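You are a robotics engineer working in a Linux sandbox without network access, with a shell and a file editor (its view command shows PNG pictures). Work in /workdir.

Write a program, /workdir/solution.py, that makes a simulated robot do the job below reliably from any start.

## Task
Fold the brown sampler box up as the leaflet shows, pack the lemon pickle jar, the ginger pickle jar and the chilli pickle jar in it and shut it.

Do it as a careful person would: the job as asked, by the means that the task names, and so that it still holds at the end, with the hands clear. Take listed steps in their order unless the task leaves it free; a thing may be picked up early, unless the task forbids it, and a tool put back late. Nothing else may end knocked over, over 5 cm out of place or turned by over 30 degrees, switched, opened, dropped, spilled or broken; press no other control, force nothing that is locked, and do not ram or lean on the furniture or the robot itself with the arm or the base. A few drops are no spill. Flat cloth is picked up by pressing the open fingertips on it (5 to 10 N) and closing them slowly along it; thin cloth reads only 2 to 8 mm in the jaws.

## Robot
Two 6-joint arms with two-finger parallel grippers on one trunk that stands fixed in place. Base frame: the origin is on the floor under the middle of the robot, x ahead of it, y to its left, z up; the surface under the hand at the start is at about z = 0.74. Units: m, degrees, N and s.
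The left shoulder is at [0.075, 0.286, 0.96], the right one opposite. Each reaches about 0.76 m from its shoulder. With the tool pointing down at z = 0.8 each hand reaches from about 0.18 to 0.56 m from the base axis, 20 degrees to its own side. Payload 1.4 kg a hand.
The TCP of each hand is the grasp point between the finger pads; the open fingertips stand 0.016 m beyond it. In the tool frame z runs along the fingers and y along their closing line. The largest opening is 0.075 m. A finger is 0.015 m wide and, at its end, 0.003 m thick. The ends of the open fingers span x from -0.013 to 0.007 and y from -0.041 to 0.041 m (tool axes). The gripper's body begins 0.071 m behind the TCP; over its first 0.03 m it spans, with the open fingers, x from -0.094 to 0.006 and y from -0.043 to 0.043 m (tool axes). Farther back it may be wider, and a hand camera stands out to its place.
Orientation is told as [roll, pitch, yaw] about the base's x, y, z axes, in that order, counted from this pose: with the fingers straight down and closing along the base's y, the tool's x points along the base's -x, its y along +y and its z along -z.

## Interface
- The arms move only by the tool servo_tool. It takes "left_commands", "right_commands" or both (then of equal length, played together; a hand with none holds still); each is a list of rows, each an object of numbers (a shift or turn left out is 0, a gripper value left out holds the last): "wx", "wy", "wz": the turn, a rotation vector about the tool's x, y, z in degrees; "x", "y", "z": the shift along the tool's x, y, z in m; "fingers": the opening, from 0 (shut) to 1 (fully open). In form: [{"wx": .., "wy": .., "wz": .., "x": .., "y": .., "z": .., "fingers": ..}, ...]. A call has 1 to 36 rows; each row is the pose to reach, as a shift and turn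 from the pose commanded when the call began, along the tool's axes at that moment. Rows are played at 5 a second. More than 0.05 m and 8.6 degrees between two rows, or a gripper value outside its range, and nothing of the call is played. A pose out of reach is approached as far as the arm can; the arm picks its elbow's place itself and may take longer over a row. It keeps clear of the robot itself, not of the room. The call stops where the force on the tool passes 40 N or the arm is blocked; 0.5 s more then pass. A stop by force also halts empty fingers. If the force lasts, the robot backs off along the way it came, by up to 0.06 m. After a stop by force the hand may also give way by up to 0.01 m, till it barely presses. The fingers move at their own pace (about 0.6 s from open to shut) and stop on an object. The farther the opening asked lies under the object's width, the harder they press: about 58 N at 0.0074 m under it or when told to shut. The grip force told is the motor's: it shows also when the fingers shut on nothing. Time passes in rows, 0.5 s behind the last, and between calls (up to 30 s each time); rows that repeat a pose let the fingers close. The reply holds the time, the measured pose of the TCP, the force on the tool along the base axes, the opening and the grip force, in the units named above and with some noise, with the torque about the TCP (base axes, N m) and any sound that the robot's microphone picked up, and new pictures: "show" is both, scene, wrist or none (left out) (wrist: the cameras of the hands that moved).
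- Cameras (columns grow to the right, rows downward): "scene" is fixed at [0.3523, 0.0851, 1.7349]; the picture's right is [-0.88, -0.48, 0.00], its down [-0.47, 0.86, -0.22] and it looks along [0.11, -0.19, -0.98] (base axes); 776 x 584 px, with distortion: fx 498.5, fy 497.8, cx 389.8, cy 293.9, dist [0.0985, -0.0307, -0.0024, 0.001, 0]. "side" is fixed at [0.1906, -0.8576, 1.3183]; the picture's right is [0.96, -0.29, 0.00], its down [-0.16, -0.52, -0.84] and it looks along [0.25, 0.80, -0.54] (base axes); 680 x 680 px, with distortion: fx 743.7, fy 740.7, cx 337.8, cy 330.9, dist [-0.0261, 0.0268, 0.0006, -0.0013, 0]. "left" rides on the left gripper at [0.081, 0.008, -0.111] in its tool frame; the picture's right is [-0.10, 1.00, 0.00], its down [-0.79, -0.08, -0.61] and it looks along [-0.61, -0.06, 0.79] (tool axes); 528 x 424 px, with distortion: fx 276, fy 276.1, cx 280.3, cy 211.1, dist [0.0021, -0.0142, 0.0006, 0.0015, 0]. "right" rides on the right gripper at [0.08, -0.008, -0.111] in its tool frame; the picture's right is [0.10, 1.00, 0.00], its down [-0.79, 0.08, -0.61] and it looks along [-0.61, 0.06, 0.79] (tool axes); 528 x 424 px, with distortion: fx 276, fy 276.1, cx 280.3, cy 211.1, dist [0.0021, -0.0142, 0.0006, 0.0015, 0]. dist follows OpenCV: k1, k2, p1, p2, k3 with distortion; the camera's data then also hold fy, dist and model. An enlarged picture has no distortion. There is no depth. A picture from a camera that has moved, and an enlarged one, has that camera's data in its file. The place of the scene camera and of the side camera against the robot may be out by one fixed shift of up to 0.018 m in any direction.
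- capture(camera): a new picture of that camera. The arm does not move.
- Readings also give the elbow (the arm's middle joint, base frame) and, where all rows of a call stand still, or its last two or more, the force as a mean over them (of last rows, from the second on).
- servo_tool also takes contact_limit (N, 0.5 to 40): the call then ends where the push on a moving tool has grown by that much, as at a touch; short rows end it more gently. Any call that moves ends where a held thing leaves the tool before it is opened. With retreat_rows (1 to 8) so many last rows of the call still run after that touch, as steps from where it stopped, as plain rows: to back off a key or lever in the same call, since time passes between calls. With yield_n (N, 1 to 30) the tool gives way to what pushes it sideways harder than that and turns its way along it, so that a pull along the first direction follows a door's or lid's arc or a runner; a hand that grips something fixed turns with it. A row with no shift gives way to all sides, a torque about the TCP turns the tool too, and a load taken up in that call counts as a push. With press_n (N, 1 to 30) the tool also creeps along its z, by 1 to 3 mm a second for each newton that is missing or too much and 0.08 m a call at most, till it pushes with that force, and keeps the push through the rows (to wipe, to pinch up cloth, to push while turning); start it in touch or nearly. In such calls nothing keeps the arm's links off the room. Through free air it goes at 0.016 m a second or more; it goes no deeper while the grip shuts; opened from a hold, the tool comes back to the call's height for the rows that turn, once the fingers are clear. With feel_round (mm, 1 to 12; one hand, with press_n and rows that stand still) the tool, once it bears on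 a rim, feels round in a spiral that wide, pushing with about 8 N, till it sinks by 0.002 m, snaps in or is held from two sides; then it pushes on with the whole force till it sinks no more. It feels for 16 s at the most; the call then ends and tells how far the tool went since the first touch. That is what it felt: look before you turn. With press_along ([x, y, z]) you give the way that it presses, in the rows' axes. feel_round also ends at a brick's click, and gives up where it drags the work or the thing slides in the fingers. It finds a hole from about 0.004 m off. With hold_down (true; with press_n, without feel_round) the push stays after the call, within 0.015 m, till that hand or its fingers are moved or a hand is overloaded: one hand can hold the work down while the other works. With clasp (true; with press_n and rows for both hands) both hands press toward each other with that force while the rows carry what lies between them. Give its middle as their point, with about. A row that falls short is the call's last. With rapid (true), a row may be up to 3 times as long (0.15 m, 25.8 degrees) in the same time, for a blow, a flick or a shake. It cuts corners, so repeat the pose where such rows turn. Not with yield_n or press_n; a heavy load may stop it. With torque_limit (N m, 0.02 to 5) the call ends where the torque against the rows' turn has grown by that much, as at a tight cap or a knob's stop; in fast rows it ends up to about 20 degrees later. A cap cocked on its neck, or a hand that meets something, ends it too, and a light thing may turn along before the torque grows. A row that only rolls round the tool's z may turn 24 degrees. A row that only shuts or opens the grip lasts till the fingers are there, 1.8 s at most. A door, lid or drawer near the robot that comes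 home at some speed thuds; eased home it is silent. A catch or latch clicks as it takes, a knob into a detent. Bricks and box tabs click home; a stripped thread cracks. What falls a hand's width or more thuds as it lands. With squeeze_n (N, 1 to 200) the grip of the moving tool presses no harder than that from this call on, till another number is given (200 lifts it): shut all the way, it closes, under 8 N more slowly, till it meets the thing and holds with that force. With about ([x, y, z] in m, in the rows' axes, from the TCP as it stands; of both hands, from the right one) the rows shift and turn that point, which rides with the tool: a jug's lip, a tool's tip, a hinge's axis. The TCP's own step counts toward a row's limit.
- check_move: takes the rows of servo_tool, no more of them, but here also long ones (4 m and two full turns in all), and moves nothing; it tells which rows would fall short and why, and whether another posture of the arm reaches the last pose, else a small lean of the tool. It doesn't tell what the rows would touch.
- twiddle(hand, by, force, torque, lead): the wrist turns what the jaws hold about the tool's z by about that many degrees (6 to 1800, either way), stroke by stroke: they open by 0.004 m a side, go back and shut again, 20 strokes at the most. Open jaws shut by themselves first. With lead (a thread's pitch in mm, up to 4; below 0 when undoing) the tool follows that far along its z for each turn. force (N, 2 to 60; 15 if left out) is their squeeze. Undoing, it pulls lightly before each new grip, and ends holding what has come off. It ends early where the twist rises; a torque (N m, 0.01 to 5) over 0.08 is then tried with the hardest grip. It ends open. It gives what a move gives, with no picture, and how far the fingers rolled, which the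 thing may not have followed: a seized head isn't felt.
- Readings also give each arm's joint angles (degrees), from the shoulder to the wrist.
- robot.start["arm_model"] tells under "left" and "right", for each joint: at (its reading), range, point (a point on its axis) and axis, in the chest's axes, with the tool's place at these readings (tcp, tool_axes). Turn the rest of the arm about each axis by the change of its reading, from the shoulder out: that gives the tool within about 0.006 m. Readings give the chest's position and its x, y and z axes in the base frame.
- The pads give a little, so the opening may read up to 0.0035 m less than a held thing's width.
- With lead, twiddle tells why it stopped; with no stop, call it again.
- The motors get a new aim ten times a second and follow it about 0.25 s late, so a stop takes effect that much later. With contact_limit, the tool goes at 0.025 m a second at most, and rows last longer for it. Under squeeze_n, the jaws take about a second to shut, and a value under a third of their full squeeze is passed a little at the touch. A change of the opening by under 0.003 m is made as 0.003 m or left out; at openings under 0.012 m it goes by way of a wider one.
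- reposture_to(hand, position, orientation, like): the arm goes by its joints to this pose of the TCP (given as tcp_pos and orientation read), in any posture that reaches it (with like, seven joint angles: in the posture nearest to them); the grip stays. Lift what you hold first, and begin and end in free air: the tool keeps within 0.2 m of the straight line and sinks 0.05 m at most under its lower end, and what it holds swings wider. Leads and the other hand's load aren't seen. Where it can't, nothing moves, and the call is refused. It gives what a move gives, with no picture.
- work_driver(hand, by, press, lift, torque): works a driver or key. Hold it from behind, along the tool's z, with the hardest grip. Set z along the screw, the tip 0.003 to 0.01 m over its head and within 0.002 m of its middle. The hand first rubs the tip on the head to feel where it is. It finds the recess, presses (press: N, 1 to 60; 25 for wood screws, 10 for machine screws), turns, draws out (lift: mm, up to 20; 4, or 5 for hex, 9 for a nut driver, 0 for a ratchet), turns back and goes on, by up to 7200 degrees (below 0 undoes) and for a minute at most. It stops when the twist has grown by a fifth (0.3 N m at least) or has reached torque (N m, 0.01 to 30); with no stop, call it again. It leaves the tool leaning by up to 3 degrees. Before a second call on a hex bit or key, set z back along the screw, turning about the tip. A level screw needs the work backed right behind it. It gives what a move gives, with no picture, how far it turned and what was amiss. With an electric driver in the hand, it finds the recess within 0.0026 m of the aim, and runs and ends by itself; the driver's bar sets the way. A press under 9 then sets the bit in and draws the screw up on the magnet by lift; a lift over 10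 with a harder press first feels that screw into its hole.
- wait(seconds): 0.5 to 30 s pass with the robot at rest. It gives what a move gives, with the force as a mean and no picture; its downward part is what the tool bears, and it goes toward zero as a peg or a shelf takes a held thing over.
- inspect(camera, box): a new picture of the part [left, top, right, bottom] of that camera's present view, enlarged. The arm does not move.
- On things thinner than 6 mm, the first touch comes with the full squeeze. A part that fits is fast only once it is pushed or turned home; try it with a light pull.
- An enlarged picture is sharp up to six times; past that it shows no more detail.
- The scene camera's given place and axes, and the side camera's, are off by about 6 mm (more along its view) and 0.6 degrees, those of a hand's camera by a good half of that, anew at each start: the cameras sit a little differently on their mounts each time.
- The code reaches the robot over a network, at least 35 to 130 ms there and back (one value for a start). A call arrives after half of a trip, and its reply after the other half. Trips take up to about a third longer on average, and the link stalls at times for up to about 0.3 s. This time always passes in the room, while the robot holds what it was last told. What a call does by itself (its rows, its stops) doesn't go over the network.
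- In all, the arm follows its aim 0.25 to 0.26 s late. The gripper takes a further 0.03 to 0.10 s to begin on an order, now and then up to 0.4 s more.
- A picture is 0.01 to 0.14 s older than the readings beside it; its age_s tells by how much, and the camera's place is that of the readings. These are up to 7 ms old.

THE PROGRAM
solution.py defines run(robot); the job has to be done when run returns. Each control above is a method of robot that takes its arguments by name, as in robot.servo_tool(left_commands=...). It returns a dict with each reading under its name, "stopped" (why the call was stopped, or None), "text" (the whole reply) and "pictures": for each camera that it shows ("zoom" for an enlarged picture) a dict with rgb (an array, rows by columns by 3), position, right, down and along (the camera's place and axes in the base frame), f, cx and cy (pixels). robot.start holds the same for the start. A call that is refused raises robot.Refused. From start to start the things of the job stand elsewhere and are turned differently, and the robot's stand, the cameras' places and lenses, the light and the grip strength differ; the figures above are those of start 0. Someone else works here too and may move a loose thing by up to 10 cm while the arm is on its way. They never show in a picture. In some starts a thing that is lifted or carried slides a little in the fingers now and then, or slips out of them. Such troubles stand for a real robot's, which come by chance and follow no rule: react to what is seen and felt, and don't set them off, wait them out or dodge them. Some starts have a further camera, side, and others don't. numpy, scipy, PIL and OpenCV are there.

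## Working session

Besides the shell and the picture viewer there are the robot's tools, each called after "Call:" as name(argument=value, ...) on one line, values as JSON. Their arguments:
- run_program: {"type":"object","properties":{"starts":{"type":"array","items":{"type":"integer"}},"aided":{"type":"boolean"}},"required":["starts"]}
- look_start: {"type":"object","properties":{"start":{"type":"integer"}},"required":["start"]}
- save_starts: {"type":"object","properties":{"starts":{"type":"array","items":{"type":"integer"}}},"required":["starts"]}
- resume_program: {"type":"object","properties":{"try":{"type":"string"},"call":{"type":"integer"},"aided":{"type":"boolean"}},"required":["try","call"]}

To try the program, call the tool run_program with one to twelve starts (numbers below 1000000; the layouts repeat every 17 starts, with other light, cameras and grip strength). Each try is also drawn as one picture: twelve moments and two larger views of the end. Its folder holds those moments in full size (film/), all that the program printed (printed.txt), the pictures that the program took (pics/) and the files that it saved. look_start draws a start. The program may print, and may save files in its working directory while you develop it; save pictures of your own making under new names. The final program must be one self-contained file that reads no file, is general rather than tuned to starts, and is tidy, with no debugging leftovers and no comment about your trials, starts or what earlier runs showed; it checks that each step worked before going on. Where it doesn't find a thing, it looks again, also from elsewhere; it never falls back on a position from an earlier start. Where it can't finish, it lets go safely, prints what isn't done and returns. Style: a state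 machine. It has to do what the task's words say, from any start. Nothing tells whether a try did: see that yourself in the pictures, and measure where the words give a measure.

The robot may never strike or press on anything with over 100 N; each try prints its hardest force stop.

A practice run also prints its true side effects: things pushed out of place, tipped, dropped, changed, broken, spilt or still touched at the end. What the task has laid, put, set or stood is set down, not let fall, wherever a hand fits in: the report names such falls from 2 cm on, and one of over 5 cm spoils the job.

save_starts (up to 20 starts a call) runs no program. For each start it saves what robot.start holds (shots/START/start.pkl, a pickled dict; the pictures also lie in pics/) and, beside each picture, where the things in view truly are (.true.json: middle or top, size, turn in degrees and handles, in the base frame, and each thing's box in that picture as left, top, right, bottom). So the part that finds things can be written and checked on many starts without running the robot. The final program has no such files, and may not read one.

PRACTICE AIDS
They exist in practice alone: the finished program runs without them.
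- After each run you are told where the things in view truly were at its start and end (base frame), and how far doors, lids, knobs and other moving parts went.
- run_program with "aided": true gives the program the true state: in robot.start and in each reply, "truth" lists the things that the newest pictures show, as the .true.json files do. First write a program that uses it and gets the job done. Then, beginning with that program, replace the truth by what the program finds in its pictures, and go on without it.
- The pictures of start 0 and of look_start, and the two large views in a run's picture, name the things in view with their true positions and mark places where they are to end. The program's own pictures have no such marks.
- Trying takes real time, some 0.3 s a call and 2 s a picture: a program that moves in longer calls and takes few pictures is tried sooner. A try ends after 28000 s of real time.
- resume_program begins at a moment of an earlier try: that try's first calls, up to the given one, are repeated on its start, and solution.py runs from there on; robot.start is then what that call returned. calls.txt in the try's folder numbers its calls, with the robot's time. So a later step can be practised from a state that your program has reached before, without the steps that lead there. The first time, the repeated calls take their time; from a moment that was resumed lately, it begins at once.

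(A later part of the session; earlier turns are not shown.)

```bash
cd /workdir && cat src/m5_job.py | head -330
```

```text
# ---------------------------------------------------------------- the job

# Where the box is worked on (x, y, heading), so that both arms reach the part in hand.
CLAW_PLACE = (0.395, -0.12, 46)
EAR_PLACE = (0.402, -0.05, 55)
FRONT_EAR_PLACE = (0.385, -0.04, 55)
ROLL_PLACE = (0.335, -0.125, 53)
TIP_PLACE = (0.41, -0.03, 48)
LID_PLACE = (0.415, -0.03, 60)
WING_PLACE = (0.418, -0.02, 51)
SHUT_PLACE = (0.396, -0.028, 75)

# The steps of the job in their order: the state that begins each, and what it gets done.
STEPS = (('side_walls', ('far wall', 'near wall')), ('back_ears', ('near back ear', 'far back ear')),
         ('front_ears', ('near front ear', 'far front ear')), ('roll_front', ('front wall',)), ('back_wall', ('back wall',)),
         ('crease_lid', ('lid crease',)), ('wings', ('near wing', 'far wing')), ('flap', ('flap',)), ('pack', tuple(LIDS)),
         ('lower_lid', ('flap in the tray',)), ('press_lid', ('shut lid',)))

# The least angles at which the creases have to stay for the later steps.
LEAST = {'near back ear': 84, 'far back ear': 84, 'near front ear': 62, 'far front ear': 70, 'near wing': 86, 'far wing': 86, 'flap': 52}

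TABLE_EDGE = 0.3
POCKETS = ((-30, -42, 3), (26, -12, 3), (-30, 16, 3))


class Job(Hands):
    """The state machine: each state does one step, checks it and names the next state."""

    def survey(self):
        self.rest_both()
        self.search(np.arange(-180, 180, 5))
        self.see_jars('scene')
        for hand, views in (('right', ((40, 0, 35), (20, 20, -35))), ('left', ((60, 20, 35), (90, 30, -35)))):
            for u, v, lean in views:
                tip = self.tracker.box.point((u, v, 130))
                tip[:2] = np.clip(tip[:2], (0.34, -0.07), (0.42, 0.05))
                R = facing(self.arms[hand].radial(tip), 15) @ rot([1, 0, 0], lean * 0.6) @ rot(UP, lean)
                self.travel(hand, Aim(tip, R, 75))
                self.see_jars(hand)
            self.rest(hand)
        self.find_leaflet()
        return self.clear_table

    def clear_table(self):
        """Moves those jars aside that stand where the box is going to be worked on."""
        places = (SHUT_PLACE,) if 'flap' in self.done else (TIP_PLACE, LID_PLACE, WING_PLACE, SHUT_PLACE) if 'front wall' in self.done \
            else (CLAW_PLACE, EAR_PLACE, ROLL_PLACE)
        if loose := [jar for jar in LIDS if jar not in self.done]:
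            self.find_jars(loose)
            swept = self.swept(*places)
            if in_the_way := self.jars_near(swept, 0.031):
                for jar in sorted(in_the_way, key=lambda jar: -self.tracker.jar(jar)[:2].sum()):
                    self.shift_jar(jar, swept)
                self.rest_both()
                return self.clear_table
        return self.next_step()

    def next_step(self):
        return next(getattr(self, state) for state, parts in STEPS if not self.done.issuperset(parts))

    # ---- side walls

    def side_walls(self):
        """Chooses a wall that is still to be raised, and the place on it where the right hand has most room."""
        todo = [s for s in (-1, 1) if SIDES[s] + ' wall' not in self.done]
        if not todo:
            return self.next_step()
        if todo == [1]:
            self.place_tray(CLAW_PLACE)
        planner, options = self.planner('right', 74), []
        for top, u, s in itertools.product((145, 135), (0, -25, 25, -50, 50), todo):
            crease, lean = self.side(s, u), min(top, 138) if s > 0 else top
            aims = [crease.finger(np.array([-14, 0, z]), 87, 74) for z in (45, 0)] + [self.clawing(crease, np.zeros(3), lean + 3, 45, 27)]
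            x, y, _ = crease.point((60, 0, 0))
            room = min(25, planner.rate(aims, ignore=('table', 'card')), (x - y - TABLE_EDGE) * 707)
            options.append((room - (145 - top) + self.tracker.angle(SIDES[s] + ' wall'), s, u, lean))
        room, *self.hook = max(options, key=lambda option: option[0])
        if room < 0 and len(todo) == 2 or room < -30 and todo == [-1]:
            return self.pull_blank
        require(room > -30, 'the side wall is out of reach')
        return self.claw_wall

    def pull_blank(self):
        """Draws the flat blank closer, with both fingertips on the table behind its far edge or its front edge."""
        def behind(pitch, gap, z, newtons=0):
            tip = self.tracker.box.point(np.add(edge, np.multiply(outward, gap)) + UP * z)
            return Aim(tip, facing(bearing(self.tracker.box.axes @ outward), pitch), 75, -UP * newtons)

        offset = self.tracker.box.local(lying(*EAR_PLACE).origin)
        edge, outward = min((((-72, -131, 0), (0, -1, 0)), ((192.6, 0, 0), (1, 0, 0))), key=lambda option: offset @ option[1])
        stroke = np.clip(-offset @ outward, 30, 130)
        ways = [(hand, pitch) for pitch in (10, 20, 30, 40) for hand in ('right', 'left') if self.planner(hand, 75).rate(
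            [behind(pitch, 24, 60), behind(pitch, 24, 0), behind(pitch, -stroke, 0)], ignore=('table', 'card', 'leaflet', 'arm')) > 3]
        require(ways, 'the blank is out of reach')
        hand, pitch = ways[0]
        self.approach(hand, lambda: behind(pitch, 18, 60), 'scene')
        self.go(hand, [behind(pitch, 18, z) for z in (25, 12, 6, 2)] + [behind(pitch, 18, 1, 4)] * 2)
        level = self.tracker.box.local(self.arms[hand].pose.tip)[2]
        self.go(hand, [behind(pitch, gap, level, 3) for gap in steps(18, 6 - stroke, 6)] + [behind(pitch, 10 - stroke, z) for z in (level, 15, 70)])
        self.tracker.put(*self.tracker.box.point(np.multiply(outward, -stroke))[:2], self.tracker.heading, 12)
        self.locate('scene', hand)
        self.rest(hand)
        return self.clear_table

    @staticmethod
    def clawing(crease, tip, lean, gap, newtons):
        """The jaws shut on a wall's width, the inner finger pressed into the crease; less so, once the wall has risen."""
        k = ramp(lean, 105, 140)
        return crease.finger(tip, lean, gap, gap - 8, force=-way(90 + 14 * k) * newtons * (1 - 0.2 * k))

    def over_wall(self, x, z, gap, newtons=0, pitch=0):
        """The jaws upright across the chosen side wall, told by the inner fingertip."""
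        return self.side(*self.hook[:2]).finger(np.array([x, 0, z]), 86.5, gap, pitch=pitch, force=-UP * newtons)._replace(at=None)

    def claw_wall(self):
        """One finger stands in the crease, the other hooks the wall's edge, and the hand leans inward.
        The wall keeps half of that bend, so that it takes a few strokes."""
        def inner_tip():
            return crease.local(arm.pose.tip) - way(86.5 - 90) * arm.width / 2

        (s, u, top), arm = self.hook, self.arms['right']
        wall = SIDES[s] + ' wall'
        self.approach('right', lambda: self.over_wall(-14, 45, 73.5, pitch=8), *(['scene'] if self.tracker.angle(wall) < 15 else []))
        crease, angle = self.side(s, u), self.tracker.angle(wall)
        if angle > 36:
            return self.pinch_wall
        self.go('right', [self.over_wall(-14, z, 73.5, pitch=z / 6) for z in (25, 12, 6, 3)] + [self.over_wall(-14, 2, 73.5, n) for n in (5, 10, 10)])
        level = inner_tip()[2]
        newtons, span = 27 - 5 * ramp(angle, 5, 25) - self.failures['claw_wall'], 49.5 * cs(angle)[0]
        self.go('right', [self.over_wall(-10, level, 61.5, 12)] + [self.over_wall(-3, level, 49.5, n) for n in (12, 12, newtons, newtons)])
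        self.tracker.loosen(2, **{wall: 15})
        self.go('right', [Aim(opening=gap) for gap in steps(49.5, span - 10, 3.5) + [span - 10] for _ in range(3)], squeeze_n=24)
        width, tip = arm.width, inner_tip()
        self.go('right', [self.clawing(crease, tip, lean, width, newtons) for lean in [88.5] + steps(88.5, top, 6) + [top] * 2])
        self.go('right', [crease.finger(tip, top, 57.5, force=-UP * 10)] * 2 + [crease.finger(tip + UP * 5, top, 59.5)]
                + [crease.finger(tip + (-9, 0, 8), lean, 68) for lean in steps(top, 86.5)] + [self.over_wall(-14, 45, 73.5, pitch=8)], squeeze_n=200)
        self.measure(wall, (angle / 2 + 28, angle, 72), 'right')
        return self.claw_wall

    def pinch_wall(self):
        """The jaws rise with the edge of the steep wall while they close, which turns it upright between them."""
        wall = SIDES[self.hook[0]] + ' wall'
        self.go('right', [self.over_wall(*at, pitch=16) for at in ((-14, 20, 73.5), (-14, 7, 73.5), (-8, 6, 55))])
        self.go('right', [self.over_wall(*at, pitch=16) for at in ((-5, 6, 45), (-4, 12, 34), (-3, 16, 24), (-3, 18, 15), (-3, 18, 8))], pace=0.15)
        self.pinch('right', self.side(*self.hook[:2]).astride(88, 0, 16, 16), 1, 4.5, f'the {wall}')
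        self.tracker.expect(wall, 86, 3)
        self.tracker.loosen(4)
        self.locate('right')
        self.carry('right', CLAW_PLACE if self.hook[0] < 0 and 'near wall' not in self.done else EAR_PLACE)
        return self.bend_wall

    def bend_wall(self):
        """Bends the pinched wall far enough inward that it stays up."""
        def astride(angle, opening, radius=16):
            return crease.astride(angle, opening, radius, 16)

        s = self.hook[0]
        wall, crease = SIDES[s] + ' wall', self.side(s, self.tracker.box.local(self.arms['right'].pose.tip)[0])
        self.go('right', [astride(angle, 0) for angle in steps(88, 145)])
        self.rig.wait(15)
        require(self.arms['right'].width > 1, f'the {wall} slipped out of the jaws')
        self.go('right', [astride(angle, 0) for angle in steps(145, 82)] + [astride(82, 30, radius) for radius in (17, 25, 85)])
        self.tracker.loosen(4)
        require(self.measure(wall, (76, 45), 'right', 'scene') > 60, f'the {wall} does not stay up')
        self.done.add(wall)
        return self.side_walls

    # ---- ears

    def back_ears(self):
        self.place_tray(EAR_PLACE)
        self.rest('right')
        self.hold_down('left', 165, 20, 25)
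        for s in SIDES:
            self.fold_ear('right', f'{SIDES[s]} back ear', lambda: self.back_ear_aims(s))
        self.lift_off('left')
        return self.front_ears

    def place_tray(self, place):
        """Brings the tray back to its place, should it have slid away."""
        if self.misplaced(place, 11):
            self.take_far_wall()
            self.carry('right', place)
            self.let_go('right')

    def front_ears(self):
        self.rest('left')
        self.take_far_wall()
        self.carry('right', FRONT_EAR_PLACE)
        self.press_far_wall(84, 12)
        self.fold_ear('left', 'near front ear', self.near_front_ear_aims)
        self.fold_ear('left', 'far front ear', self.far_front_ear_aims)
        self.press_far_wall(84, 0)
        return self.roll_front

    def fold_ear(self, hand, ear, aims):
        if ear not in self.done:
            self.approach(hand, lambda: aims()[0])
            self.go(hand, aims())
            self.tracker.loosen(2, **{ear.split()[0] + ' wall': 6})
            require(self.measure(ear, (90, 75, 45, 10), *HANDS, 'scene') > LEAST[ear], f'the {ear} does not stay in')
            self.done.add(ear)

    def at_ear(self, s, end, along, inside, height=26, gap=0, lean=86, pitch=0, yaw=0, push=(0, 0)):
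        """The inner fingertip, told from the hinge of an ear at the back (end -1) or the front (end 1)."""
        wall, crease, beyond = self.tracker.angle(SIDES[s] + ' wall'), self.side(s, end * 83.2), ALONG * -end
        inward, (c, n) = way(wall + 90), cs(pitch)
        tip = way(wall) * height + inward * inside + beyond * along
        aim = crease.aim(tip, -way(lean) * c - ALONG * n, rot(np.cross(beyond, inward), yaw) @ ALONG, gap, beyond * push[0] + inward * push[1], tip)
        return aim._replace(tip=aim.tip + aim.R[:, 1] * np.sign(aim.R[:, 1] @ crease.axes[:, 0]) * gap / 2000)

    def back_ear_aims(self, s):
        """One finger sweeps the ear round and squeezes it against the side wall, which the other finger backs.
        The hand leans away from the ear at first, so that it pushes low down and does not tip the wall over."""
        def sweep(angle, height=26):
            c, n = cs(angle)
            return self.at_ear(s, -1, 45 * c + 12 * ramp(angle, 50, 100), np.interp(angle, (70, 150), (45, 40)) * n - 5 * c, height,
                               np.interp(angle, (20, 75, 100, 150), (0, 58, 57, 36)), np.interp(angle, (-20, 15, 30, 80), (82, 67, 67, 86)),
                               np.interp(angle, (20, 80), (10 - 10 * s, 28)), np.interp(angle, (10, 45, 60, 100), (22, 48, 48, 0)), np.array([-n, c]) * 2.5 * ramp(angle, 0, 60))

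        def astride(along, inside, gap, pitch=28, height=24):
            return self.at_ear(s, -1, along, inside, height, gap, pitch=pitch)

        return [sweep(-20, 75), sweep(-20, 45)] + [sweep(angle) for angle in [-20] + steps(-20, 150, 10)] \
            + [astride(-30, 20, 32), astride(-41, 12, 24)] + [astride(-41, 4.5, 6)._replace(opening=0)] * 5 \
            + [astride(-41, 14, 26)] * 2 + [astride(-41, 14, 26, 25, 55), astride(-35, 14, 26, 15, 80)]

    def near_front_ear_aims(self):
        def sweep(angle, height=26):
            c, n = cs(angle)
            inside = 43 * n - 5 * c
            return self.at_ear(1, 1, 44 * c + 8 * ramp(angle, 0, 70), inside, height, max(0, inside + 12), np.interp(angle, (30, 110), (60, 86)),
                               10 - 6 * ramp(angle, 0, 70), 0, np.array([-n, c]) * 2.5 * ramp(angle, 0, 60))

        return [sweep(-20, 75), sweep(-20, 45)] + [sweep(angle) for angle in [-20] + steps(-20, 140, 10) + [140] * 4] \
            + [self.at_ear(1, 1, -27, 30, height, 42, pitch=pitch) for height, pitch in ((26, 4), (50, 8), (75, 14))]

    def far_front_ear_aims(self):
        """The shut fingers draw the ear in and press it against its wall, which the other hand holds."""
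        def sweep(angle, height=28):
            c, n = cs(angle)
            crease = self.front(-84 + 46 * n - 14 * max(c, 0) + 9 * ramp(angle, 100, 150))
            return crease.jaws((46 * c - 3.3, 0, height), 75, 0, np.interp(angle, (0, 90, 140), (32, 26, 33)), np.array([-n, c, 0]) * 3 * ramp(angle, 0, 60))

        return [sweep(-15, 80), sweep(-15, 50)] + [sweep(angle) for angle in [-15] + steps(-15, 165, 10) + [165] * 4 + steps(165, 115)] + [sweep(115, 85)]

    # ---- front wall

    def get_under_front(self):
        """Sets the near wall upright; then the right hand lifts the tray so that the left fingers get under the front wall."""
        def beside(angle, up=0):
            return self.side(1, 45).jaws(way(angle) * 38 + way(angle - 90) * 5 + UP * up, np.interp(angle, (40, 86), (72, 83)), 0)

        def low(u, z):
            return self.front(25).jaws((u - 86.5, 0, z - HALF), 47, 0, 18)

        self.approach('left', lambda: beside(40, 45))
        self.go('left', [beside(40)] + [beside(angle) for angle in steps(40, 96) + [96] * 3 + steps(96, 55, 3)] + [beside(40), beside(40, 45)])
        self.tracker.expect('near wall', 73, 4)
        self.approach('left', lambda: low(205, 70))
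        grip = self.arms['right'].pose
        self.go('right', [raised(grip, 26)._replace(R=rot(self.tracker.box.axes[:, 1], -6) @ grip.R)], pace=0.25)
        self.go('left', [low(212, 40), low(210, 11), low(168, 9)])
        self.go('right', [raised(grip, 12)], pace=0.3)

    def roll_front(self):
        """One left finger raises the front wall and rolls the inner wall over the ears; the other backs the front wall.
        The inner wall is rocked on the way, which lets an ear that it has caught creep back into its place."""
        def behind(front, roll, closing=0):
            """The inner finger behind the inner wall, with the front wall at one angle and the roll at another."""
            radius = 23 + 10 * max(ramp(front, 55, 90), ramp(roll, 22, 60)) + 8 * ramp(roll, 130, 155)
            tip = way(front) * 49.1 + way(front + roll / 2) * 6.9 + way(front + roll) * radius + way(front + roll - 90) * 3
            lean, gap = np.interp(closing, (90, 135, 158), (60, 85, 91)), np.interp(closing, (90, 135, 158), (60, 41, 28))
            return self.front(25).finger(tip, lean - 13 * ramp(roll, 22, 10), gap * ramp(roll, 22, 72), pitch=16)

        self.take_far_wall()
        self.carry('right', ROLL_PLACE)
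        front, roll = self.tracker.angle('front'), min(90, self.tracker.angle('top') + self.tracker.angle('inner'))
        if front < 20:
            self.get_under_front()
            front, roll = 5, 10
        else:
            entry = behind(front - 8, roll - 12)
            self.travel('left', withdrawn(entry, 60))
            self.go('left', [entry])
        self.press_far_wall(76, 15)
        self.go('left', [behind(a, max(roll, 10 + a * 0.13)) for a in steps(front, 90, 7)])
        self.press_far_wall(88, 15)
        self.go('left', [behind(90, a) for a in steps(max(roll, 22), 90) + [100, 112, 112, 100, 88, 88] * 4])
        self.go('left', [behind(90, a, a) for a in steps(84, 152, 6)])
        for _ in range(3):
            if self.arms['left'].width > 10.8:
                self.go('left', [behind(90, 158, 158)] * 3 + [self.on_roll(25, z, opening, 16, lean) for z, opening, lean in ((10, 18, 90), (11, 10, 88))]
                        + [self.on_roll(25, 12, 0, 16, 87)] * 4)
        require(7.5 < self.arms['left'].width < 11.5, 'the front wall does not roll shut')
        self.pinching.add('left')
        for name, angle in (('front', 90), ('top', 64), ('inner', 116), ('near wall', 89), ('far wall', 89), ('near front ear', 90), ('far front ear', 90)):
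            self.tracker.expect(name, angle, 2)
        self.locate('left')
        self.go('left', [self.on_roll(25, 20, 13, 16)] * 2 + [self.on_roll(42, 20, 13, 35)])
        for newtons in (8, 8, 12, 18):
            for squeeze in (200, newtons):
                self.go('left', [self.on_roll(42, 20, 0, 35)] * 5, squeeze_n=squeeze)
            if self.arms['left'].width < 9.6 and self.arms['left'].grip < newtons + 6:
                break
        self.press_far_wall(88, 0)
        self.let_go('right')
        return self.lock_front

    def on_top(self, u, v, z, newtons=0, lean=(0, 0.1)):
        return self.tracker.box.aim((u, v, z), (*lean, -1), (-1, 0, 0), 0, -UP * newtons)

    def lock_front(self):
        """The left hand keeps the roll together while the right fingertips press its tabs into the slots."""
        def on_top(z, newtons=0):
            return self.on_top(81.5, -48, z, newtons)

        self.approach('right', lambda: on_top(85))
        self.rig.heard = ''
        self.go('right', [on_top(z) for z in (66, 60, 56)] + [on_top(53, n) for n in (4, 8, 12)])
        for newtons in (18, 23, 27, 29, 31, 31, 33, 33):
            if 'click' not in self.rig.heard:
                self.go('right', [on_top(52, newtons - 2), on_top(52, newtons)])
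                self.rig.wait(2)
        self.go('right', [on_top(55), on_top(100)])
        require('click' in self.rig.heard, 'the tabs did not click into their slots')
        self.done.add('front wall')
        for name, angle in (('front', 89.5), ('top', 77), ('inner', 102), ('near wall', 89), ('far wall', 89), ('near front ear', 90), ('far front ear', 90)):
            self.tracker.lock(name, angle)
        self.rest('right')
```

```bash
cd /workdir && cat src/m5_job.py | tail -n +331
```

```text
        self.let_go('left')
        return self.back_wall

    # ---- back wall, wings and flap

    def prepare_tipping(self):
        """Sets up the function that tips the tray, which the left hand holds, about a line across it: it gives the
        tray's frame and the hand's aim. The tray slides on the table meanwhile, so that the hand stays within reach."""
        box, aim_for = self.tracker.box, self.grip_on_box('left')

        def tipped(angle, hinge):
            c, s = cs(angle)
            axes, edge = box.axes @ rot(ALONG, -angle), box.point((hinge + (83 - hinge) * (1 - c) + 30 * s, 0, 0))
            tray = Frame(edge - axes[:, 0] * hinge / 1000, axes)
            return tray, aim_for(tray)._replace(at=edge - box.axes[:, 0] * 0.049)
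        self.tipped = tipped

    def level_tray(self):
        """Lays the tray flat again, if the left hand holds it tipped."""
        if self.tipped:
            tipped, self.tipped = self.tipped, None
            tray, flat = tipped(0, 0)
            angle = -rotvec(self.arms['left'].pose.R @ flat.R.T) @ tray.axes[:, 1] / RAD
            if abs(angle) > 4:
                self.go('left', [tipped(a, 88 if angle < 0 else -86.5)[1] for a in steps(angle, 0, 5)])

    def back_wall(self):
        """Tips the tray up onto its back wall, which lies on the table."""
        self.take_front_wall()
        self.carry('left', TIP_PLACE)
        self.prepare_tipping()
        course = [(a, 6 * ramp(a, 0, 25)) for a in steps(0, 89, 5) + [89] * 6] + [(a, 2 * ramp(a, 40, 89)) for a in steps(89, 0, 6)]
        self.go('left', [self.tipped(angle, -86.5)[1]._replace(force=-UP * newtons) for angle, newtons in course])
        self.level_tray()
        require(self.arms['left'].width > 7, 'the box slipped out of the jaws')
        self.tracker.loosen(4)
        require(self.measure('back', (35, 18, 0), 'scene', 'left') > 6, 'the back wall does not stay bent')
        self.done.add('back wall')
        return self.crease_lid

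    def on_flap(self, lid, v, lean, opening, out=0):
        """The jaws astride the flap of a lid in this frame, leaning at an angle to the table."""
        slope = math.degrees(math.atan2(-lid.axes[2, 0], lid.axes[2, 2]))
        return withdrawn(lid.crease((-298.4, v, 0), (-1, 0, 0), ALONG).astride(lean - slope, opening, 18, 25), out)

    def crease_lid(self):
        """The left hand offers the flap to the right one, which bends the lid over while it keeps the back wall down."""
        def offered(opening, out=0):
            return self.on_flap(self.tracker.panel('lid'), -20, self.slope() + self.tracker.angle('flap') + 25 + out / 4, opening, out)

        self.take_front_wall()
        self.carry('left', LID_PLACE)
        self.prepare_tipping()
        tipped, flat = self.tipped, self.tracker.box
        self.go('left', [tipped(angle, 88)[1] for angle in steps(0, -25, 5)])
        try:
            self.tracker.box = tipped(-25, 88)[0]
            self.tracker.loosen(3, back=8, lid=4)
            self.approach('right', lambda: offered(70, 45), 'scene')
            self.go('right', [offered(70), offered(40), offered(12)])
            self.pinch('right', offered(0), 1, 4.5, 'the flap')
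        finally:
            self.tracker.box = flat
        start = -25, self.tracker.angle('back'), self.tracker.angle('lid')
        course = [*np.linspace(start, (0, 15, 70), 7), *np.linspace((0, 15, 70), (15, 0, 114), 7), *[(15, 0, 114)] * 6,
                  *np.linspace((15, 0, 114), (0, 32, 56), 7)]
        ways = {'left': [], 'right': []}
        for angle, back, lid in course:
            tray, aim = tipped(angle, 88 if angle < 0 else -135.4)
            ways['left'].append(aim)
            ways['right'].append(self.on_flap(self.tracker.panel('lid', tray, back=back, lid=lid), -20, back + lid - angle, 0))
        self.rig.move(ways)
        last = ways['right'][-1]._replace(opening=30)
        self.go('right', [last] * 2 + [withdrawn(last, 45)])
        self.level_tray()
        self.tracker.expect('back', 28, 12)
        self.tracker.loosen(3, flap=4)
        require(self.measure('lid', (58, 35, 5), 'scene', 'right', 'left') > 30, 'the lid does not stay bent')
        self.done.add('lid crease')
        return self.wings

    def lid(self, slope=None):
        """The frame of the lid as it stands, or as it would stand if it were pushed to this slope."""
        back, lid = self.tracker.angle('back'), self.tracker.angle('lid')
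        change = 0 if slope is None else slope - back - lid
        return self.tracker.panel('lid', back=back + 0.25 * change, lid=lid + 0.75 * change)

    def wings(self):
        self.take_front_wall()
        self.carry('left', WING_PLACE)
        for s in SIDES:
            wing = SIDES[s] + ' wing'
            if self.tracker.angle(wing) < 50:
                self.bend_wing(s)
            for _ in range(3):
                if wing not in self.done:
                    self.squeeze_wing(s)
            require(wing in self.done, f'the {wing} does not stay in')
        return self.flap

    def bend_wing(self, s):
        wing = SIDES[s] + ' wing'

        def on_wing(angle, opening, slope=70, out=0):
            tip = self.lid(slope).crease((-257, s * 77, 0), (0, s, 0), (-1, 0, 0)).point(way(angle) * 20)
            crease = self.lid(70).crease((-257, s * 77, 0), (0, s, 0), (-1, 0, 0))
            return withdrawn(crease.aim(np.zeros(3), -ALONG, -way(angle), opening)._replace(tip=tip), out)

        self.tracker.loosen(1, back=2, lid=4)
        self.approach('right', lambda: on_wing(self.tracker.angle(wing), 60, self.slope(), 70), 'scene')
        angle, slope = self.tracker.angle(wing), self.slope()
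        self.go('right', [on_wing(angle, 60, slope)] + [on_wing(angle, 60 - 45 * k, slope + (70 - slope) * k) for k in (0.3, 0.6, 1)])
        self.pinch('right', on_wing(angle, 0), 1, 4.5, f'the {wing}')
        self.go('right', [on_wing(a, 0) for a in steps(angle, 138) + [138] * 2 + steps(138, 75)] + [on_wing(75, 16)] * 2 + [on_wing(75, 25, out=70)])
        self.tracker.expect(wing, 72, 8)
        self.tracker.loosen(2, back=5, lid=7)
        self.locate('scene', 'right')
        require(self.tracker.angle(wing) > 50, f'the {wing} does not stay bent')

    def squeeze_wing(self, s):
        """One finger stays behind the lid while the other sweeps the wing over and squeezes it flat against the lid."""
        wing = SIDES[s] + ' wing'

        def astride(v, inner, outer, newtons=0, out=0):
            aim = self.lid(min(self.slope(), 78)).aim((0, 0, 0), (1, 0, 0), (0, -s, 0), inner - outer, (0, -s * newtons, 0))
            return aim._replace(tip=self.lid().point((-253 - out, s * v, (inner + outer) / 2)))

        self.approach('right', lambda: astride(112, 33, -20, out=80))
        self.go('right', [astride(112, 33, -20)])
        self.go('right', [astride(*step) for step in ((90, 33, -20, 1), (78, 33, -16, 3), (66, 30, -12, 3.5), (56, 26, -8, 3.5),
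                                                     (50, 19, -5, 3), (45, 13, -3, 2), (40, 11, -3, 2))], pace=0.25)
        self.go('right', [astride(40, 4.5, -1.5)._replace(opening=0)] * 8)
        flat = 2 < self.arms['right'].width < 9
        self.go('right', [astride(56, 15, -10), astride(80, 30, -15), astride(104, 30, -15), astride(104, 30, -15, out=90)])
        self.tracker.expect(wing, 91 if flat else 80, 4)
        self.tracker.loosen(2, back=3, lid=5)
        self.locate('scene', 'right')
        if flat and self.tracker.angle(wing) > LEAST[wing]:
            self.done.add(wing)

    def flap(self):
        def on_flap(slope, lean, opening, out=0):
            return self.on_flap(self.lid(slope), 25, lean, opening, out)

        def standing(opening, out=0):
            return on_flap(self.slope(), self.slope() + self.tracker.angle('flap') - 8, opening, out)

        self.take_front_wall()
        self.rest('right')
        self.carry('left', SHUT_PLACE)
        if 'flap' not in self.done:
            self.approach('right', lambda: standing(70, 55))
            self.go('right', [standing(70), standing(40), standing(12)])
            lean = 68 + self.tracker.angle('flap')
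            self.pinch('right', on_flap(68, lean, 0), 1, 4.5, 'the flap')
            self.go('right', [on_flap(*at, 0) for at in np.vstack([np.linspace((68, lean), (22, 160), 12), np.linspace((22, 160), (54, 123), 6)])]
                    + [on_flap(54, 123, 20)] * 2 + [on_flap(54, 123, 30, 60)])
            self.tracker.loosen(2, back=5, lid=9)
            self.rest('right')
            require(self.measure('flap', (68, 30, 0), 'scene', 'left') > LEAST['flap'], 'the flap does not stay bent')
            self.done.add('flap')
        self.let_go('left')
        return self.pack

    # ---- jars and lid

    def packed(self, jar):
        return np.abs(self.tracker.box.local(self.tracker.jar(jar))[:2]).max() < 68

    def place_box(self):
        """Brings the box back to where it is packed and shut, should it have been moved."""
        self.rest_both()
        self.locate('scene')
        if self.misplaced(SHUT_PLACE, 18):
            self.take_front_wall()
            self.carry('left', SHUT_PLACE)
            self.let_go('left')
            self.rest('left')

    def pack(self):
        """Packs the jar that is easiest to reach, or brings one closer."""
        self.place_box()
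        self.find_jars([jar for jar in LIDS if jar not in self.done])
        outside = [jar for jar in LIDS if not self.packed(jar)]
        self.stowed = {jar: self.tracker.box.local(self.tracker.jar(jar)) for jar in LIDS if jar not in outside}
        self.done = self.done - set(LIDS) | set(self.stowed)
        if not outside:
            return self.lower_lid
        pocket = max(POCKETS, key=lambda pocket: min([50] + [np.linalg.norm(other - pocket) for other in self.stowed.values()]))
        target = self.tracker.box.point(pocket), self.tracker.heading - 90
        moves = [(move.grip, jar, move) for jar in outside if (move := self.plan_move(jar, [target]))]
        if not moves:
            self.shift_jar(max(outside, key=lambda jar: self.grasps(jar)[:1]), self.swept(SHUT_PLACE))
        elif self.pick(*(chosen := min(moves)[1:])):
            self.set_down(*chosen, pocket)
        return self.pack

    def at_back(self, u, z, lean=16, newtons=0, pitch=8):
        """The right hand behind the box, wide open, told by its lower fingertip."""
        crease = self.tracker.box.crease((-86.5, 0, HALF), (-1, 0, 0), ALONG)
        return crease.finger(np.array([-86.5 - u, 0, z - HALF]), lean, -75, pitch=pitch, force=unit([-1, 0, -0.3]) * newtons)

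    def at_front(self, u, z, lean=50, gap=0, force=None):
        """The left hand before the box, told by its upper fingertip."""
        return self.front().finger(np.array([u - 86.5, 0, z - HALF]), lean, gap, pitch=22, force=force)

    def lower_lid(self):
        """One right finger raises the back wall and the other brings the lid down, until the wings are in the tray.
        The left fingers keep the box from sliding away."""
        self.approach('left', lambda: self.at_front(125, 80))
        self.go('left', [self.at_front(115, 44), self.at_front(87, 44)], pace=0.5)
        self.tracker.loosen(1)
        low = ramp(self.slope(), 72, 46)
        self.approach('right', lambda: self.at_back(-210 - 80 * low, 25 + 15 * low, 26 + 9 * low, 0, 8 + 7 * low))
        self.go('right', [self.at_back(-210, 25, 26), self.at_back(-180, 11, 19)]
                + [self.at_back(u, z) for u, z in ((-160, 11), (-140, 11), (-122, 11), (-119, 19), (-116, 27))])
        push = ((-112, 31, 2), (-108, 33, 3), (-104, 34, 4), (-100, 34, 5), (-96, 34, 6), (-92, 34, 7), (-88, 34, 7), (-88, 34, 7))
        self.rig.move({'left': [self.at_front(87, 44, force=np.array([-n, 0, 0])) for _, _, n in push],
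                       'right': [self.at_back(u, z, 16, n) for u, z, n in push]})
        self.go('right', [self.at_back(-88, 34, lean, 6) for lean in steps(16, 56, 5)])
        self.go('left', [self.at_front(u, 44) for u in (92, 100, 125)] + [self.at_front(135, 60)])
        self.tracker.loosen(6, flap=4)
        self.locate('left', 'scene', guesses=[dict(back=86, lid=70), dict(back=70, lid=65)])
        require(self.slope() > 148 and min(self.tracker.angle(SIDES[s] + ' wing') for s in SIDES) > 75, 'the wings did not go in')
        return self.tuck_flap

    def tuck_flap(self):
        """The left hand straddles the lid's front edge: one finger holds the flap in while the other presses the lid down."""
        def astride(gape, flap, clear=0, lower=None):
            edge = (-86.5, 0, HALF) + way(180 - back) * 48.9 + way(gape) * 163
            upper = edge - way(gape) * 22 + way(gape + 90) * (HALF + clear)
            u, _, z = upper - (lower or edge + way(gape - flap) * 21 + way(gape - flap + 90) * (HALF + clear))
            return self.at_front(upper[0], upper[2], math.degrees(math.atan2(-u, z)), math.hypot(u, z))

        back, gape, flap = self.tracker.angle('back'), 180 - self.slope(), self.tracker.angle('flap')
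        self.go('left', [self.at_front(135, 90), withdrawn(astride(gape, flap, 12), 45), astride(gape, flap, 12), astride(gape, flap, 3)]
                + [astride(*angles) for angles in np.linspace((gape, flap), (20, 118), 8)] + [astride(angle, 118) for angle in (20, 18, 16, 14, 12, 12)])
        self.go('left', [astride(gape, 90, 0, (u, 0, z)) for gape, u, z in ((11.5, 76, 67), (11, 86, 70), (10, 100, 69), (8, 110, 62), (5, 112, 54), (2, 112, 46), (0, 112, 41))])
        self.rig.move({'left': [astride(10, 90, 0, (112, 0, 68)), self.at_front(115, 120, 60, 60)],
                       'right': [withdrawn(self.arms['right'].pose, millimetres) for millimetres in (20, 80)]})
        self.tracker.loosen(6)
        self.look_at_lid()
        require(self.slope() > 168, 'the flap did not go in')
        self.done.add('flap in the tray')
        return self.press_lid

    def look_at_lid(self):
        self.locate('left', 'scene', spread=3, guesses=[dict(back=back, lid=lid, flap=flap) for back, lid, flap in (
            (87, 93, 88), (87, 85, 90), (86, 74, 72), (65, 62, 70), (45, 55, 70))])

    def press_lid(self):
        """Presses the lid and the front wall's top home."""
        def on_top(u, z, newtons=0):
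            return self.on_top(u, 0, z, newtons, (0.3, -0.15))

        self.rest('left')
        self.approach('right', lambda: on_top(62, 110))
        for u, newtons in ((60, 10), (81, 22)):
            self.go('right', [on_top(u, z) for z in (80, 70, 62, 57)] + [on_top(u, 54, newtons * k) for k in (0.3, 0.6) + (1,) * 10] + [on_top(u, 80)])
        self.rest('right')
        return self.inspect

    def inspect(self):
        self.travel('left', self.at_front(115, 120, 60, 60))
        self.tracker.loosen(3)
        self.look_at_lid()
        require(self.slope() > 175, 'the lid does not stay shut')
        self.done.add('shut lid')
        self.rest('left')
        return None
```

```bash
cd /workdir && cat t27.py t44.py t45.py lp.py off2.py ed.py; cat src/dev.py | head -150
```

```text
exec(open('off2.py').read())
from PIL import Image
import os
lay=pickle.load(open('lay.pkl','rb'))
def pics():
    for d in sorted(glob.glob('runs/*_start*')):
        no=int(d.split('/')[1][:3]); st=int(d.split('start')[1])
        if no<75 or not os.path.exists(d+'/snap000.pkl'): continue
        for f in sorted(glob.glob(d+'/pics/*.png')):
            n=int(os.path.basename(f)[:3]); cam=f[:-4].split('_')[-1]
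            if n<=16 and cam in('left','right','scene'): yield f,st,cam
    for i in range(17):
        for cam in('left','right','scene'): yield f'shots/{i}/pics/000_{cam}.png',i,cam
def loadpic(f):
    j=json.load(open(f[:-4]+'.json')); j['rgb']=np.array(Image.open(f).convert('RGB')); p=Picture(j); return p,Frame(p.position,p.axes)
if __name__=='__main__':
    print(lay[0]['jars']); S=collections.defaultdict(list); miss=[]; false=[]; n=0
    for f,st,cam in pics():
        p,eye=loadpic(f); J=lay[st%17]['jars']
        for jar in LIDS:
            true=np.r_[(J[jar] if isinstance(J,dict) else J[list(LIDS).index(jar)])[:2],LID_HEIGHT]; X=eye.local(true)/1000; uv=p.pixels(X); r=spot_lid(p,eye,jar); n+=1
            if r is not None and np.linalg.norm(r[0][:2]-true[:2])<.02+.12*X[2]:
                uv=p.pixels(eye.local(r[0])/1000).round().astype(int); 
                if (uv>3).all(): S[jar].append(np.r_[p.rgb[uv[1]-2:uv[1]+3,uv[0]-2:uv[0]+3].reshape(-1,3).mean(0),r[1]*100])
            elif r is not None: false.append((f,jar,r[0].round(2).tolist(),round(r[1],2)))
            elif X[2]>0 and 25<uv[0]<p.rgb.shape[1]-25 and 25<uv[1]<(p.rgb.shape[0]-25 if cam=='scene' else 190): miss.append((f,jar,uv))
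    for jar,s in S.items():
        s=np.array(s); print(jar,len(s),'r-b',np.percentile(s[:,0]-s[:,2],[0,2,10,50,100]),'fit',np.percentile(s[:,3],[0,2,10,50]))
    print(n,len(miss),len(false)); [print(x) for x in false]
    T=[]
    for f,jar,uv in miss[:60]:
        p,_=loadpic(f); t=cv2.getRectSubPix(p.rgb[:,:,::-1].copy(),(130,130),tuple(map(float,uv))); cv2.putText(t,f.split('/')[1][:3]+'/'+f.split('/')[1].split('start')[-1]+' '+os.path.basename(f)[1:5]+jar[0],(1,10),0,.35,(0,255,255)); T.append(t)
    T+=[T[0]*0]*(-len(T)%12); cv2.imwrite('v/a.png',np.vstack([np.hstack(T[i:i+12]) for i in range(0,len(T),12)]))
from t27 import *
import sys,random
S=[];random.seed(1)
F=[f for f in glob.glob('runs/109_*/pics/*.png') if 'side' not in f]; random.shuffle(F)
for f in F[:260]+['runs/109_start121/pics/327_left.png']:
    p,eye=loadpic(f)
    for jar in LIDS:
        r=spot_lid(p,eye,jar)
        if r:
            X=eye.local(r[0])/1000; uv=p.pixels(X); h=36/X[2]*p.f/1000; k=55/h
            im=cv2.warpAffine(p.rgb[:,:,::-1],np.array([[k,0,55-k*uv[0]],[0,k,55-k*uv[1]]]),(110,110),flags=cv2.INTER_CUBIC)
            for w in (p.pixels(eye.local(r[0]+lid_rim(3))/1000)-uv)*k+55: cv2.circle(im,tuple(w.round().astype(int).tolist()),1,(0,255,0),-1)
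            cv2.putText(im,'%.1f %s'%(r[1],f.split('_')[-1][0]),(0,12),0,.45,(255,255,255)); S.append((r[1],im,X[2]))
print(len(S),np.percentile([s[0] for s in S],[10,50,75,90,97])*10)
last=S[-1]; S.sort(key=lambda s:-s[0]); near=[s for s in S if s[2]<.2]
P=S[:24]+S[24::max(1,len(S)//12)][:11]+[last]+near[::max(1,len(near)//12)][:12]
cv2.imwrite('v/a.png',np.vstack([np.hstack([s[1] for s in P[i:i+12]]) for i in range(0,48,12)]))
exec(open('off2.py').read())
lay=pickle.load(open('lay.pkl','rb'))
for i in range(17):
    L=lay[i]; mk(L['box']); jars=L['jars']
    J=list(jars.items()) if isinstance(jars,dict) else list(zip(LIDS,jars))
    job.found=set(LIDS)
    for (k,p),n in zip(J,LIDS): tr.put_jar(n,np.array(p),1)
    job.depth=max([0.70]+[tr.jar(j)[:2].sum()+.035 for j in LIDS])
    job.done=set(); tr.leaflet=pickle.load(open('leaf.pkl','rb'))[i]
    g=[(job.grasps(j)[:1] or [None])[0] for j in LIDS]
    wy=job.jars_near(job.swept(CLAW_PLACE,EAR_PLACE,ROLL_PLACE),0.031)
    job.found=set(LIDS)-set(wy)
    nxt=job.side_walls().__name__
    print(i,np.round(L['box'],2).tolist(),nxt,job.hook,wy,[None if x is None else (round(x[0]),x[1][0],x[2][0],x[3]) for x in g])
for h in HANDS: print(h,chk(h,[REST[h]]))
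exec(open('/workdir/off2.py').read())
from PIL import Image
lay=pickle.load(open('/workdir/lay.pkl','rb'))
def loadpic(f):
    j=json.load(open(f[:-4]+'.json')); j['rgb']=np.array(Image.open(f).convert('RGB')); p=Picture(j); return p,Frame(p.position,p.axes)
class F2(Fake):
    Refused=KeyError
    def capture(s,camera): return dict(text='',pictures=s.start['pictures'])
def viewof(i,cam='scene'):
    j=Job(F2(i)); v=j.rig.view(cam); return v.picture,j.tracker.eye(v)
import pickle,sys,glob,json
exec(''.join(open('/workdir/src/'+f).read()+'\n\n' for f in ('m0_geo.py','m1_box.py','m2_see.py','m3_rig.py','m4_hands.py','m5_job.py')))
np.set_printoptions(precision=0,suppress=True,linewidth=200)
class Fake:
    def __init__(s,i): s.start=pickle.load(open(f'/workdir/shots/{i}/start.pkl','rb'))
job=Job(Fake(0)); tr=job.tracker
def park(h,aim=None):
    a=job.arms[h]; aim=aim or REST[h]; a.q=a.solve(aim)[0]; a.reading=a.command=(aim.tip,aim.R)
    if aim.opening is not None: a.width=aim.opening
def mk(place,**ang):
    tr.put(*place,1)
    for k,v in ang.items(): tr.expect(k.replace('_',' '),v,1)
def chk(h,aims,show=False):
    a=job.arms[h]; q=None; Q=[]; M=[]; W=[]; w=0
    for aim in aims:
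        if aim.tip is None: continue
        q,m0,(t,R)=a.solve(aim,q); w=w if aim.opening is None else aim.opening
        q,m=a.chain.inverse(t,R,q); Q.append(q); M.append(min(m,m0)); W.append(w)
    P=job.planner(h,max(W)); G={k:round(g.min()*1000) for k,g in P.gaps(np.array(Q)).items()}
    if show:
        for q,m,w in zip(Q,M,W): print('  ',np.degrees(q),round(m),{k:round(g[0]*1000) for k,g in job.planner(h,w).gaps(q[None]).items() if g[0]<.025})
    k=int(np.argmin(M))
    return round(M[k]),G,np.degrees(Q[k])
def brief(r): return 'm%d '%r[0]+(str(r[2]) if r[0]<6 else '')+' '.join('%s%d'%(k[:2],v) for k,v in r[1].items() if v<15 and k not in('card','table'))
for h in HANDS: park(h)
def load(f):
    n,state,last,blob=pickle.load(open(f,'rb')); blob=pickle.loads(blob)
    job.__dict__.update(blob['job']); tr.__dict__.update(blob['tracker'])
    for h,d in blob['arms'].items():
        a=job.arms[h]; c=a.chain; a.__dict__.update(d); a.chain=c; lim=c.limits; c.__dict__.update(d['chain']); c.limits=lim
job.arms['left'].stopped=False
_B=np.array([[2,19,-114,11],[-75,16,-88,45],[22,18,-158,22],[92,0,-137,23],[-2,26,-75,32.]]); _B=np.vstack([_B,_B*[1,-1,1,1]])/1000
def body(aim):
    C=aim.tip+_B[:,:3]@aim.R.T; d=np.maximum([-.1,-.43,.807]-C,C-[.15,.43,.852]); return round((np.linalg.norm(np.maximum(d,0),axis=1)+np.minimum(d.max(1),0)-_B[:,3]).min()*1000)
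def sub(f,a,b):
    f='/workdir/src/'+f; s=open(f).read(); assert s.count(a)==1,(f,a,s.count(a)); open(f,'w').write(s.replace(a,b))
def between(f,a,b,new):
    f='/workdir/src/'+f; s=open(f).read(); assert s.count(a)==1,(f,a,s.count(a)); i=s.index(a); j=len(s) if b is None else s.index(b,i+1); open(f,'w').write(s[:i]+new+s[j:])


# ================================================================ development harness
import builtins, pickle, glob, os, time as _time, traceback, inspect as _ins
np.set_printoptions(precision=0, suppress=True, linewidth=200)
_log, _trace = open('log.txt', 'w'), open('trace.txt', 'w')
def print(*a): builtins.print(*a, file=_log, flush=True)
TRUE = {'front wall': 'front', 'wall top': 'top', 'inner wall': 'inner', 'back wall': 'back', 'lid': 'lid', 'lid flap': 'flap'}
for _a, _b in (('left', 'far'), ('right', 'near')):
    TRUE.update({_a + ' side': _b + ' wall', _a + ' front ear': _b + ' front ear', _a + ' back ear': _b + ' back ear', _a + ' lid wing': _b + ' wing'})
def short(n): return ''.join(w[0] for w in n.split()[:-1]).upper() + n.split()[-1][:3 if ' ' not in n else 2]
class Proxy:
    def __init__(s, robot): s.robot, s.start, s.n, s.last, s.truth, s.Refused = robot, robot.start, 0, robot.start, {}, robot.Refused
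    def __getattr__(s, name):
        def call(**k):
            r = getattr(s.robot, name)(**k); s.n += 1
            if 'time' in r: s.last = r
            if name in ('capture', 'inspect') and 'truth' in r: s.truth = {t['name']: t for t in r['truth']}
            odd = [l for l in r['text'].split('\n') if not l.startswith(('left_', 'right_', 'chest', 'time', 'head pan', 'left joints', 'right joints', 'stops so far'))]
            if name != 'servo_tool': odd = [l for l in odd if 'heard' in l or 'stopped' in l]
            if odd: print('   !', where(), ' | '.join(odd).replace('out of reach, approached as far as the arm can', 'OOR').replace('; the commanded pose is now the measured one', '').replace(' (the readings are from after the stop)', '')[:200])
            return r
        return call
def where():
    f = _ins.currentframe(); out = []
    while f:
        if hasattr(Job, f.f_code.co_name) and f.f_code.co_name not in ('go', 'look', 'locate', 'work', 'see_jars', 'explain', 'measure', 'look_at_lid'): out.append('%s:%d' % (f.f_code.co_name, f.f_lineno))
        f = f.f_back
    return out[0].split(':')[0] + '<' + out[1] if len(out) > 1 and hasattr(Hands, out[0].split(':')[0]) else out[0] if out else ''
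class D: troubles = 0; job = None; k = 0; state = ''; quiet = False
def overlay(view, fit, text):
    tr, p = D.job.tracker, view.picture; im = p.rgb[:, :, ::-1].copy(); eye = tr.eye(view)
    panel, flat = tr.outline.visible(tr.x[6:20], tr.box.local(eye.origin))[:2]; Rs, ts = unfold(tr.x[6:20])
    X = eye.local(tr.box.point(np.einsum('nij,nj->ni', Rs[panel], flat) + ts[panel])) / 1000
    for uv in np.clip(p.pixels(X[X[:, 2] > .03]), -99, 9999): cv2.circle(im, (int(uv[0] * 4), int(uv[1] * 4)), 4, (0, 255, 0) if fit else (0, 0, 255), -1, cv2.LINE_AA, 2)
    im = cv2.resize(im, (528, int(im.shape[0] * 528 / im.shape[1])), interpolation=cv2.INTER_AREA)[:424]
    cv2.putText(im, text, (3, 36), 0, .6, (0, 255, 255), 1, cv2.LINE_AA); cv2.imwrite('a%03d.png' % D.k, im); D.k += 1
def compare():
    tr, T = D.job.tracker, D.job.rig.robot.truth; out = ''
    for n, m in TRUE.items():
        t = T.get('brown sampler box ' + n)
        if t and (abs(t['now'] - D.seen.get(m, (0, 0))[0]) > 2 or abs(tr.angle(m) - t['now'] - D.seen.get(m, (0, 0))[1]) > 2.5):
            out += ' %s=%.0f%+.0f' % (short(m), t['now'], tr.angle(m) - t['now']); D.seen[m] = t['now'], tr.angle(m) - t['now']
    b = T.get('brown sampler box')
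    if b:
        e = np.r_[(tr.x[:2] - b['centre'][:2]) * 1000, tr.heading - b['yaw'] + 90]; at = np.r_[np.array(b['centre'][:2]) * 1000, b['yaw'] - 90, b['tilt']]
        if np.abs(at - D.seen.get('at', 0)).max() > 2.5: out += ' box(%.0f %.0f %.0f t%.0f)' % tuple(at); D.seen['at'] = at
        if np.abs(e - D.seen.get('e', 0)).max() > 2: out += ' err(%.0f %.0f %.1f)' % tuple(e); D.seen['e'] = e
    return out
D.seen = {}; Tracker.SOURCE['side'] = slice(20, 26)
_observe, _move = Tracker.observe, Rig.move
def observe(tr, view):
    fit = _observe(tr, view); text = where()
    if text.startswith('search') or D.quiet: return fit
    s = 'NONE' if fit is None else 's%.2f z%.0f' % (np.average(fit['support'], weights=fit['weight']), fit['surprise']); c = compare()
    if c or fit is None or fit['surprise'] > 20 or D.state in WATCH: print('  a%d %s %s %s%s' % (D.k, view.camera[0].upper(), text, s, c))
    overlay(view, fit, text); return fit
def move(rig, ways, *a, **k):
    try: _move(rig, ways, *a, **k)
    finally:
        B = rig.tracker.box
        for h in ways:
            arm = rig.arms[h]
            builtins.print('%d %s %s tip%s F%s |%.0f| w%.1f g%.0f' % (rig.robot.n, where(), h[0], B.local(arm.pose.tip), arm.force @ B.axes, np.linalg.norm(arm.force), arm.width, arm.grip), file=_trace, flush=True)
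        if D.state in WATCH and not where().startswith('travel'):
            B = rig.tracker.box
            for h in ways:
                arm = rig.arms[h]; extra = ''
                if WATCH[D.state]:
                    cam = WATCH[D.state] if WATCH[D.state] != 'hand' else h; extra = 'a%d' % D.k
                    x, P, post = rig.tracker.x.copy(), rig.tracker.P.copy(), dict(rig.tracker.posture)
                    overlay(rig.view(cam, None if cam == 'side' else B.point((-40, 0, 30)), .2), None, where()); extra += compare()
                    rig.tracker.x, rig.tracker.P, rig.tracker.posture = x, P, post
                print('    %s %s tip%s F%s w%.1f g%.0f %s' % (where(), h[0], B.local(arm.pose.tip), arm.force @ B.axes, arm.width, arm.grip, extra))
_locate, _explain = Hands.locate, Hands.explain
def explain(job, views, slide, *a):
    r = _explain(job, views, slide, *a); D.tried.append('%d:%.1f/%.2f' % (slide, *r[:2])); return r
def locate(job, *cameras, guesses=({},), **k):
    tr = job.tracker; views = {c: job.view(c) for c in cameras}; crease = list(guesses[0])
    job.view, D.quiet, D.tried, ok = (lambda c: views.get(c) or Hands.view(job, c)), True, [], None
    try: _locate(job, *cameras, guesses=guesses, **k); ok = True
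    finally:
        D.quiet = False; job.__dict__.pop('view', 0); c = compare(); text = where()
        if c or len(D.tried) > 1 or crease or D.state in WATCH:
            print('  a%d %s %s %s%s%s' % (D.k, ''.join(c[0].upper() for c in cameras), text, ' '.join(D.tried), ''.join(' [%s %.0f]' % (short(n), tr.angle(n)) for n in crease), c))
        for v in views.values(): overlay(v, ok, text)
D.tried = []
Tracker.observe, Rig.move, Hands.locate, Hands.explain = observe, move, locate, explain
def run(robot):
    proxy = Proxy(robot)
    if robot.start['time'] > .5:
        num = os.getcwd().split('start')[-1]; best = None
        for f in sorted(glob.glob('/workdir/runs/*_start%s/snap*.pkl' % num)):
            n, state, last, blob = pickle.load(open(f, 'rb'))
            d = abs(last['time'] - robot.start['time']) * .002 + sum(np.linalg.norm(np.array(last[h + '_tcp_pos']) - robot.start[h + '_tcp_pos']) for h in HANDS)
            if state != 'exp' and (best is None or d <= best[0]): best = d, f, n, state, blob
        print('resumed', round(best[0], 4), best[1]); proxy.n, state = best[2:4]
        job = Job.__new__(Job); job.rig = Rig.__new__(Rig); job.tracker = Tracker(); blob = pickle.loads(best[4])
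        job.tipped = None; job.stowed = {}; job.failures = collections.Counter(); job.__dict__.update(blob['job']); job.tracker.__dict__.update(blob['tracker']); job.rig.__dict__.update(blob['rig'])
        job.rig.robot, job.rig.tracker = proxy, job.tracker; job.arms = job.rig.arms = {}
        for h, d in blob['arms'].items():
            arm = job.arms[h] = Arm.__new__(Arm); arm.__dict__.update(d); arm.tracker = job.tracker
            arm.chain = Chain.__new__(Chain); arm.chain.__dict__.update(d['chain'])
            if not hasattr(arm, 'joints'): arm.read(robot.start); arm.stopped = True; arm.chain.limits = arm.chain.limits + np.array([1, -1]) * RAD; arm.chain.limits[2, 0] = Chain.ELBOW * RAD
        state = FROM or {'shut': 'lower_lid'}.get(state, state)
    else: job, state = Job(proxy), 'survey'
    D.job = job
    def wrapped(name):
        method = getattr(job, name)
        def state():
            D.state = name
            blob = dict(job={k: v for k, v in job.__dict__.items() if k not in ('rig', 'tracker', 'arms') and not callable(v)},
                        tracker={k: v for k, v in job.tracker.__dict__.items() if k != 'outline'},
                        rig={k: v for k, v in job.rig.__dict__.items() if k not in ('robot', 'tracker', 'arms')},
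                        arms={h: {k: (v.__dict__ if k == 'chain' else v) for k, v in a.__dict__.items() if k != 'tracker'} for h, a in job.arms.items()})
            pickle.dump((proxy.n, name, {k: v for k, v in proxy.last.items() if k != 'pictures'}, pickle.dumps(blob)), open('snap%03d.pkl' % proxy.n, 'wb'))
            print('== %s call %d t%.0f cpu%.0f' % (name, proxy.n, proxy.last['time'], _time.process_time()))
            if name == 'clear_table' and not D.seen.get('leaf'): D.seen['leaf'] = 1; print('   ! leaflet', job.tracker.leaflet and np.array(job.tracker.leaflet) * (1000, 1000, 1))
            if name == STOP: raise SystemExit
            try: return method()
            except Trouble as t:
                tb = [f for f in traceback.extract_tb(t.__traceback__) if hasattr(Job, f.name)]
                print('TROUBLE', t, [(f.name, f.lineno) for f in tb])
                post = dict(job.tracker.posture), job.tracker.state
                for cam in ('scene', 'left', 'right'): overlay(job.rig.view(cam, job.tracker.box.point((0, 0, 30)), .3), None, 'TROUBLE')
                job.tracker.posture, job.tracker.state = post; print('  a%d-%d %s' % (D.k - 3, D.k - 1, compare())); D.troubles += 1
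                if D.troubles > RECOVER * 3: raise SystemExit
                raise
        state.__name__ = name
        return state
    for name in STATES: setattr(job, name, wrapped(name))
    try: job.work(getattr(job, state))
    except SystemExit: pass
    except Exception: print(traceback.format_exc()[-900:])
    print('END call %d t%.0f cpu%.0f' % (proxy.n, proxy.last['time'], _time.process_time()))
STATES = 'survey clear_table pull_blank side_walls claw_wall pinch_wall bend_wall back_ears front_ears roll_front lock_front back_wall crease_lid wings flap pack lower_lid tuck_flap press_lid inspect recover'.split()
WATCH, STOP, FROM, RECOVER = {}, None, None, True
```

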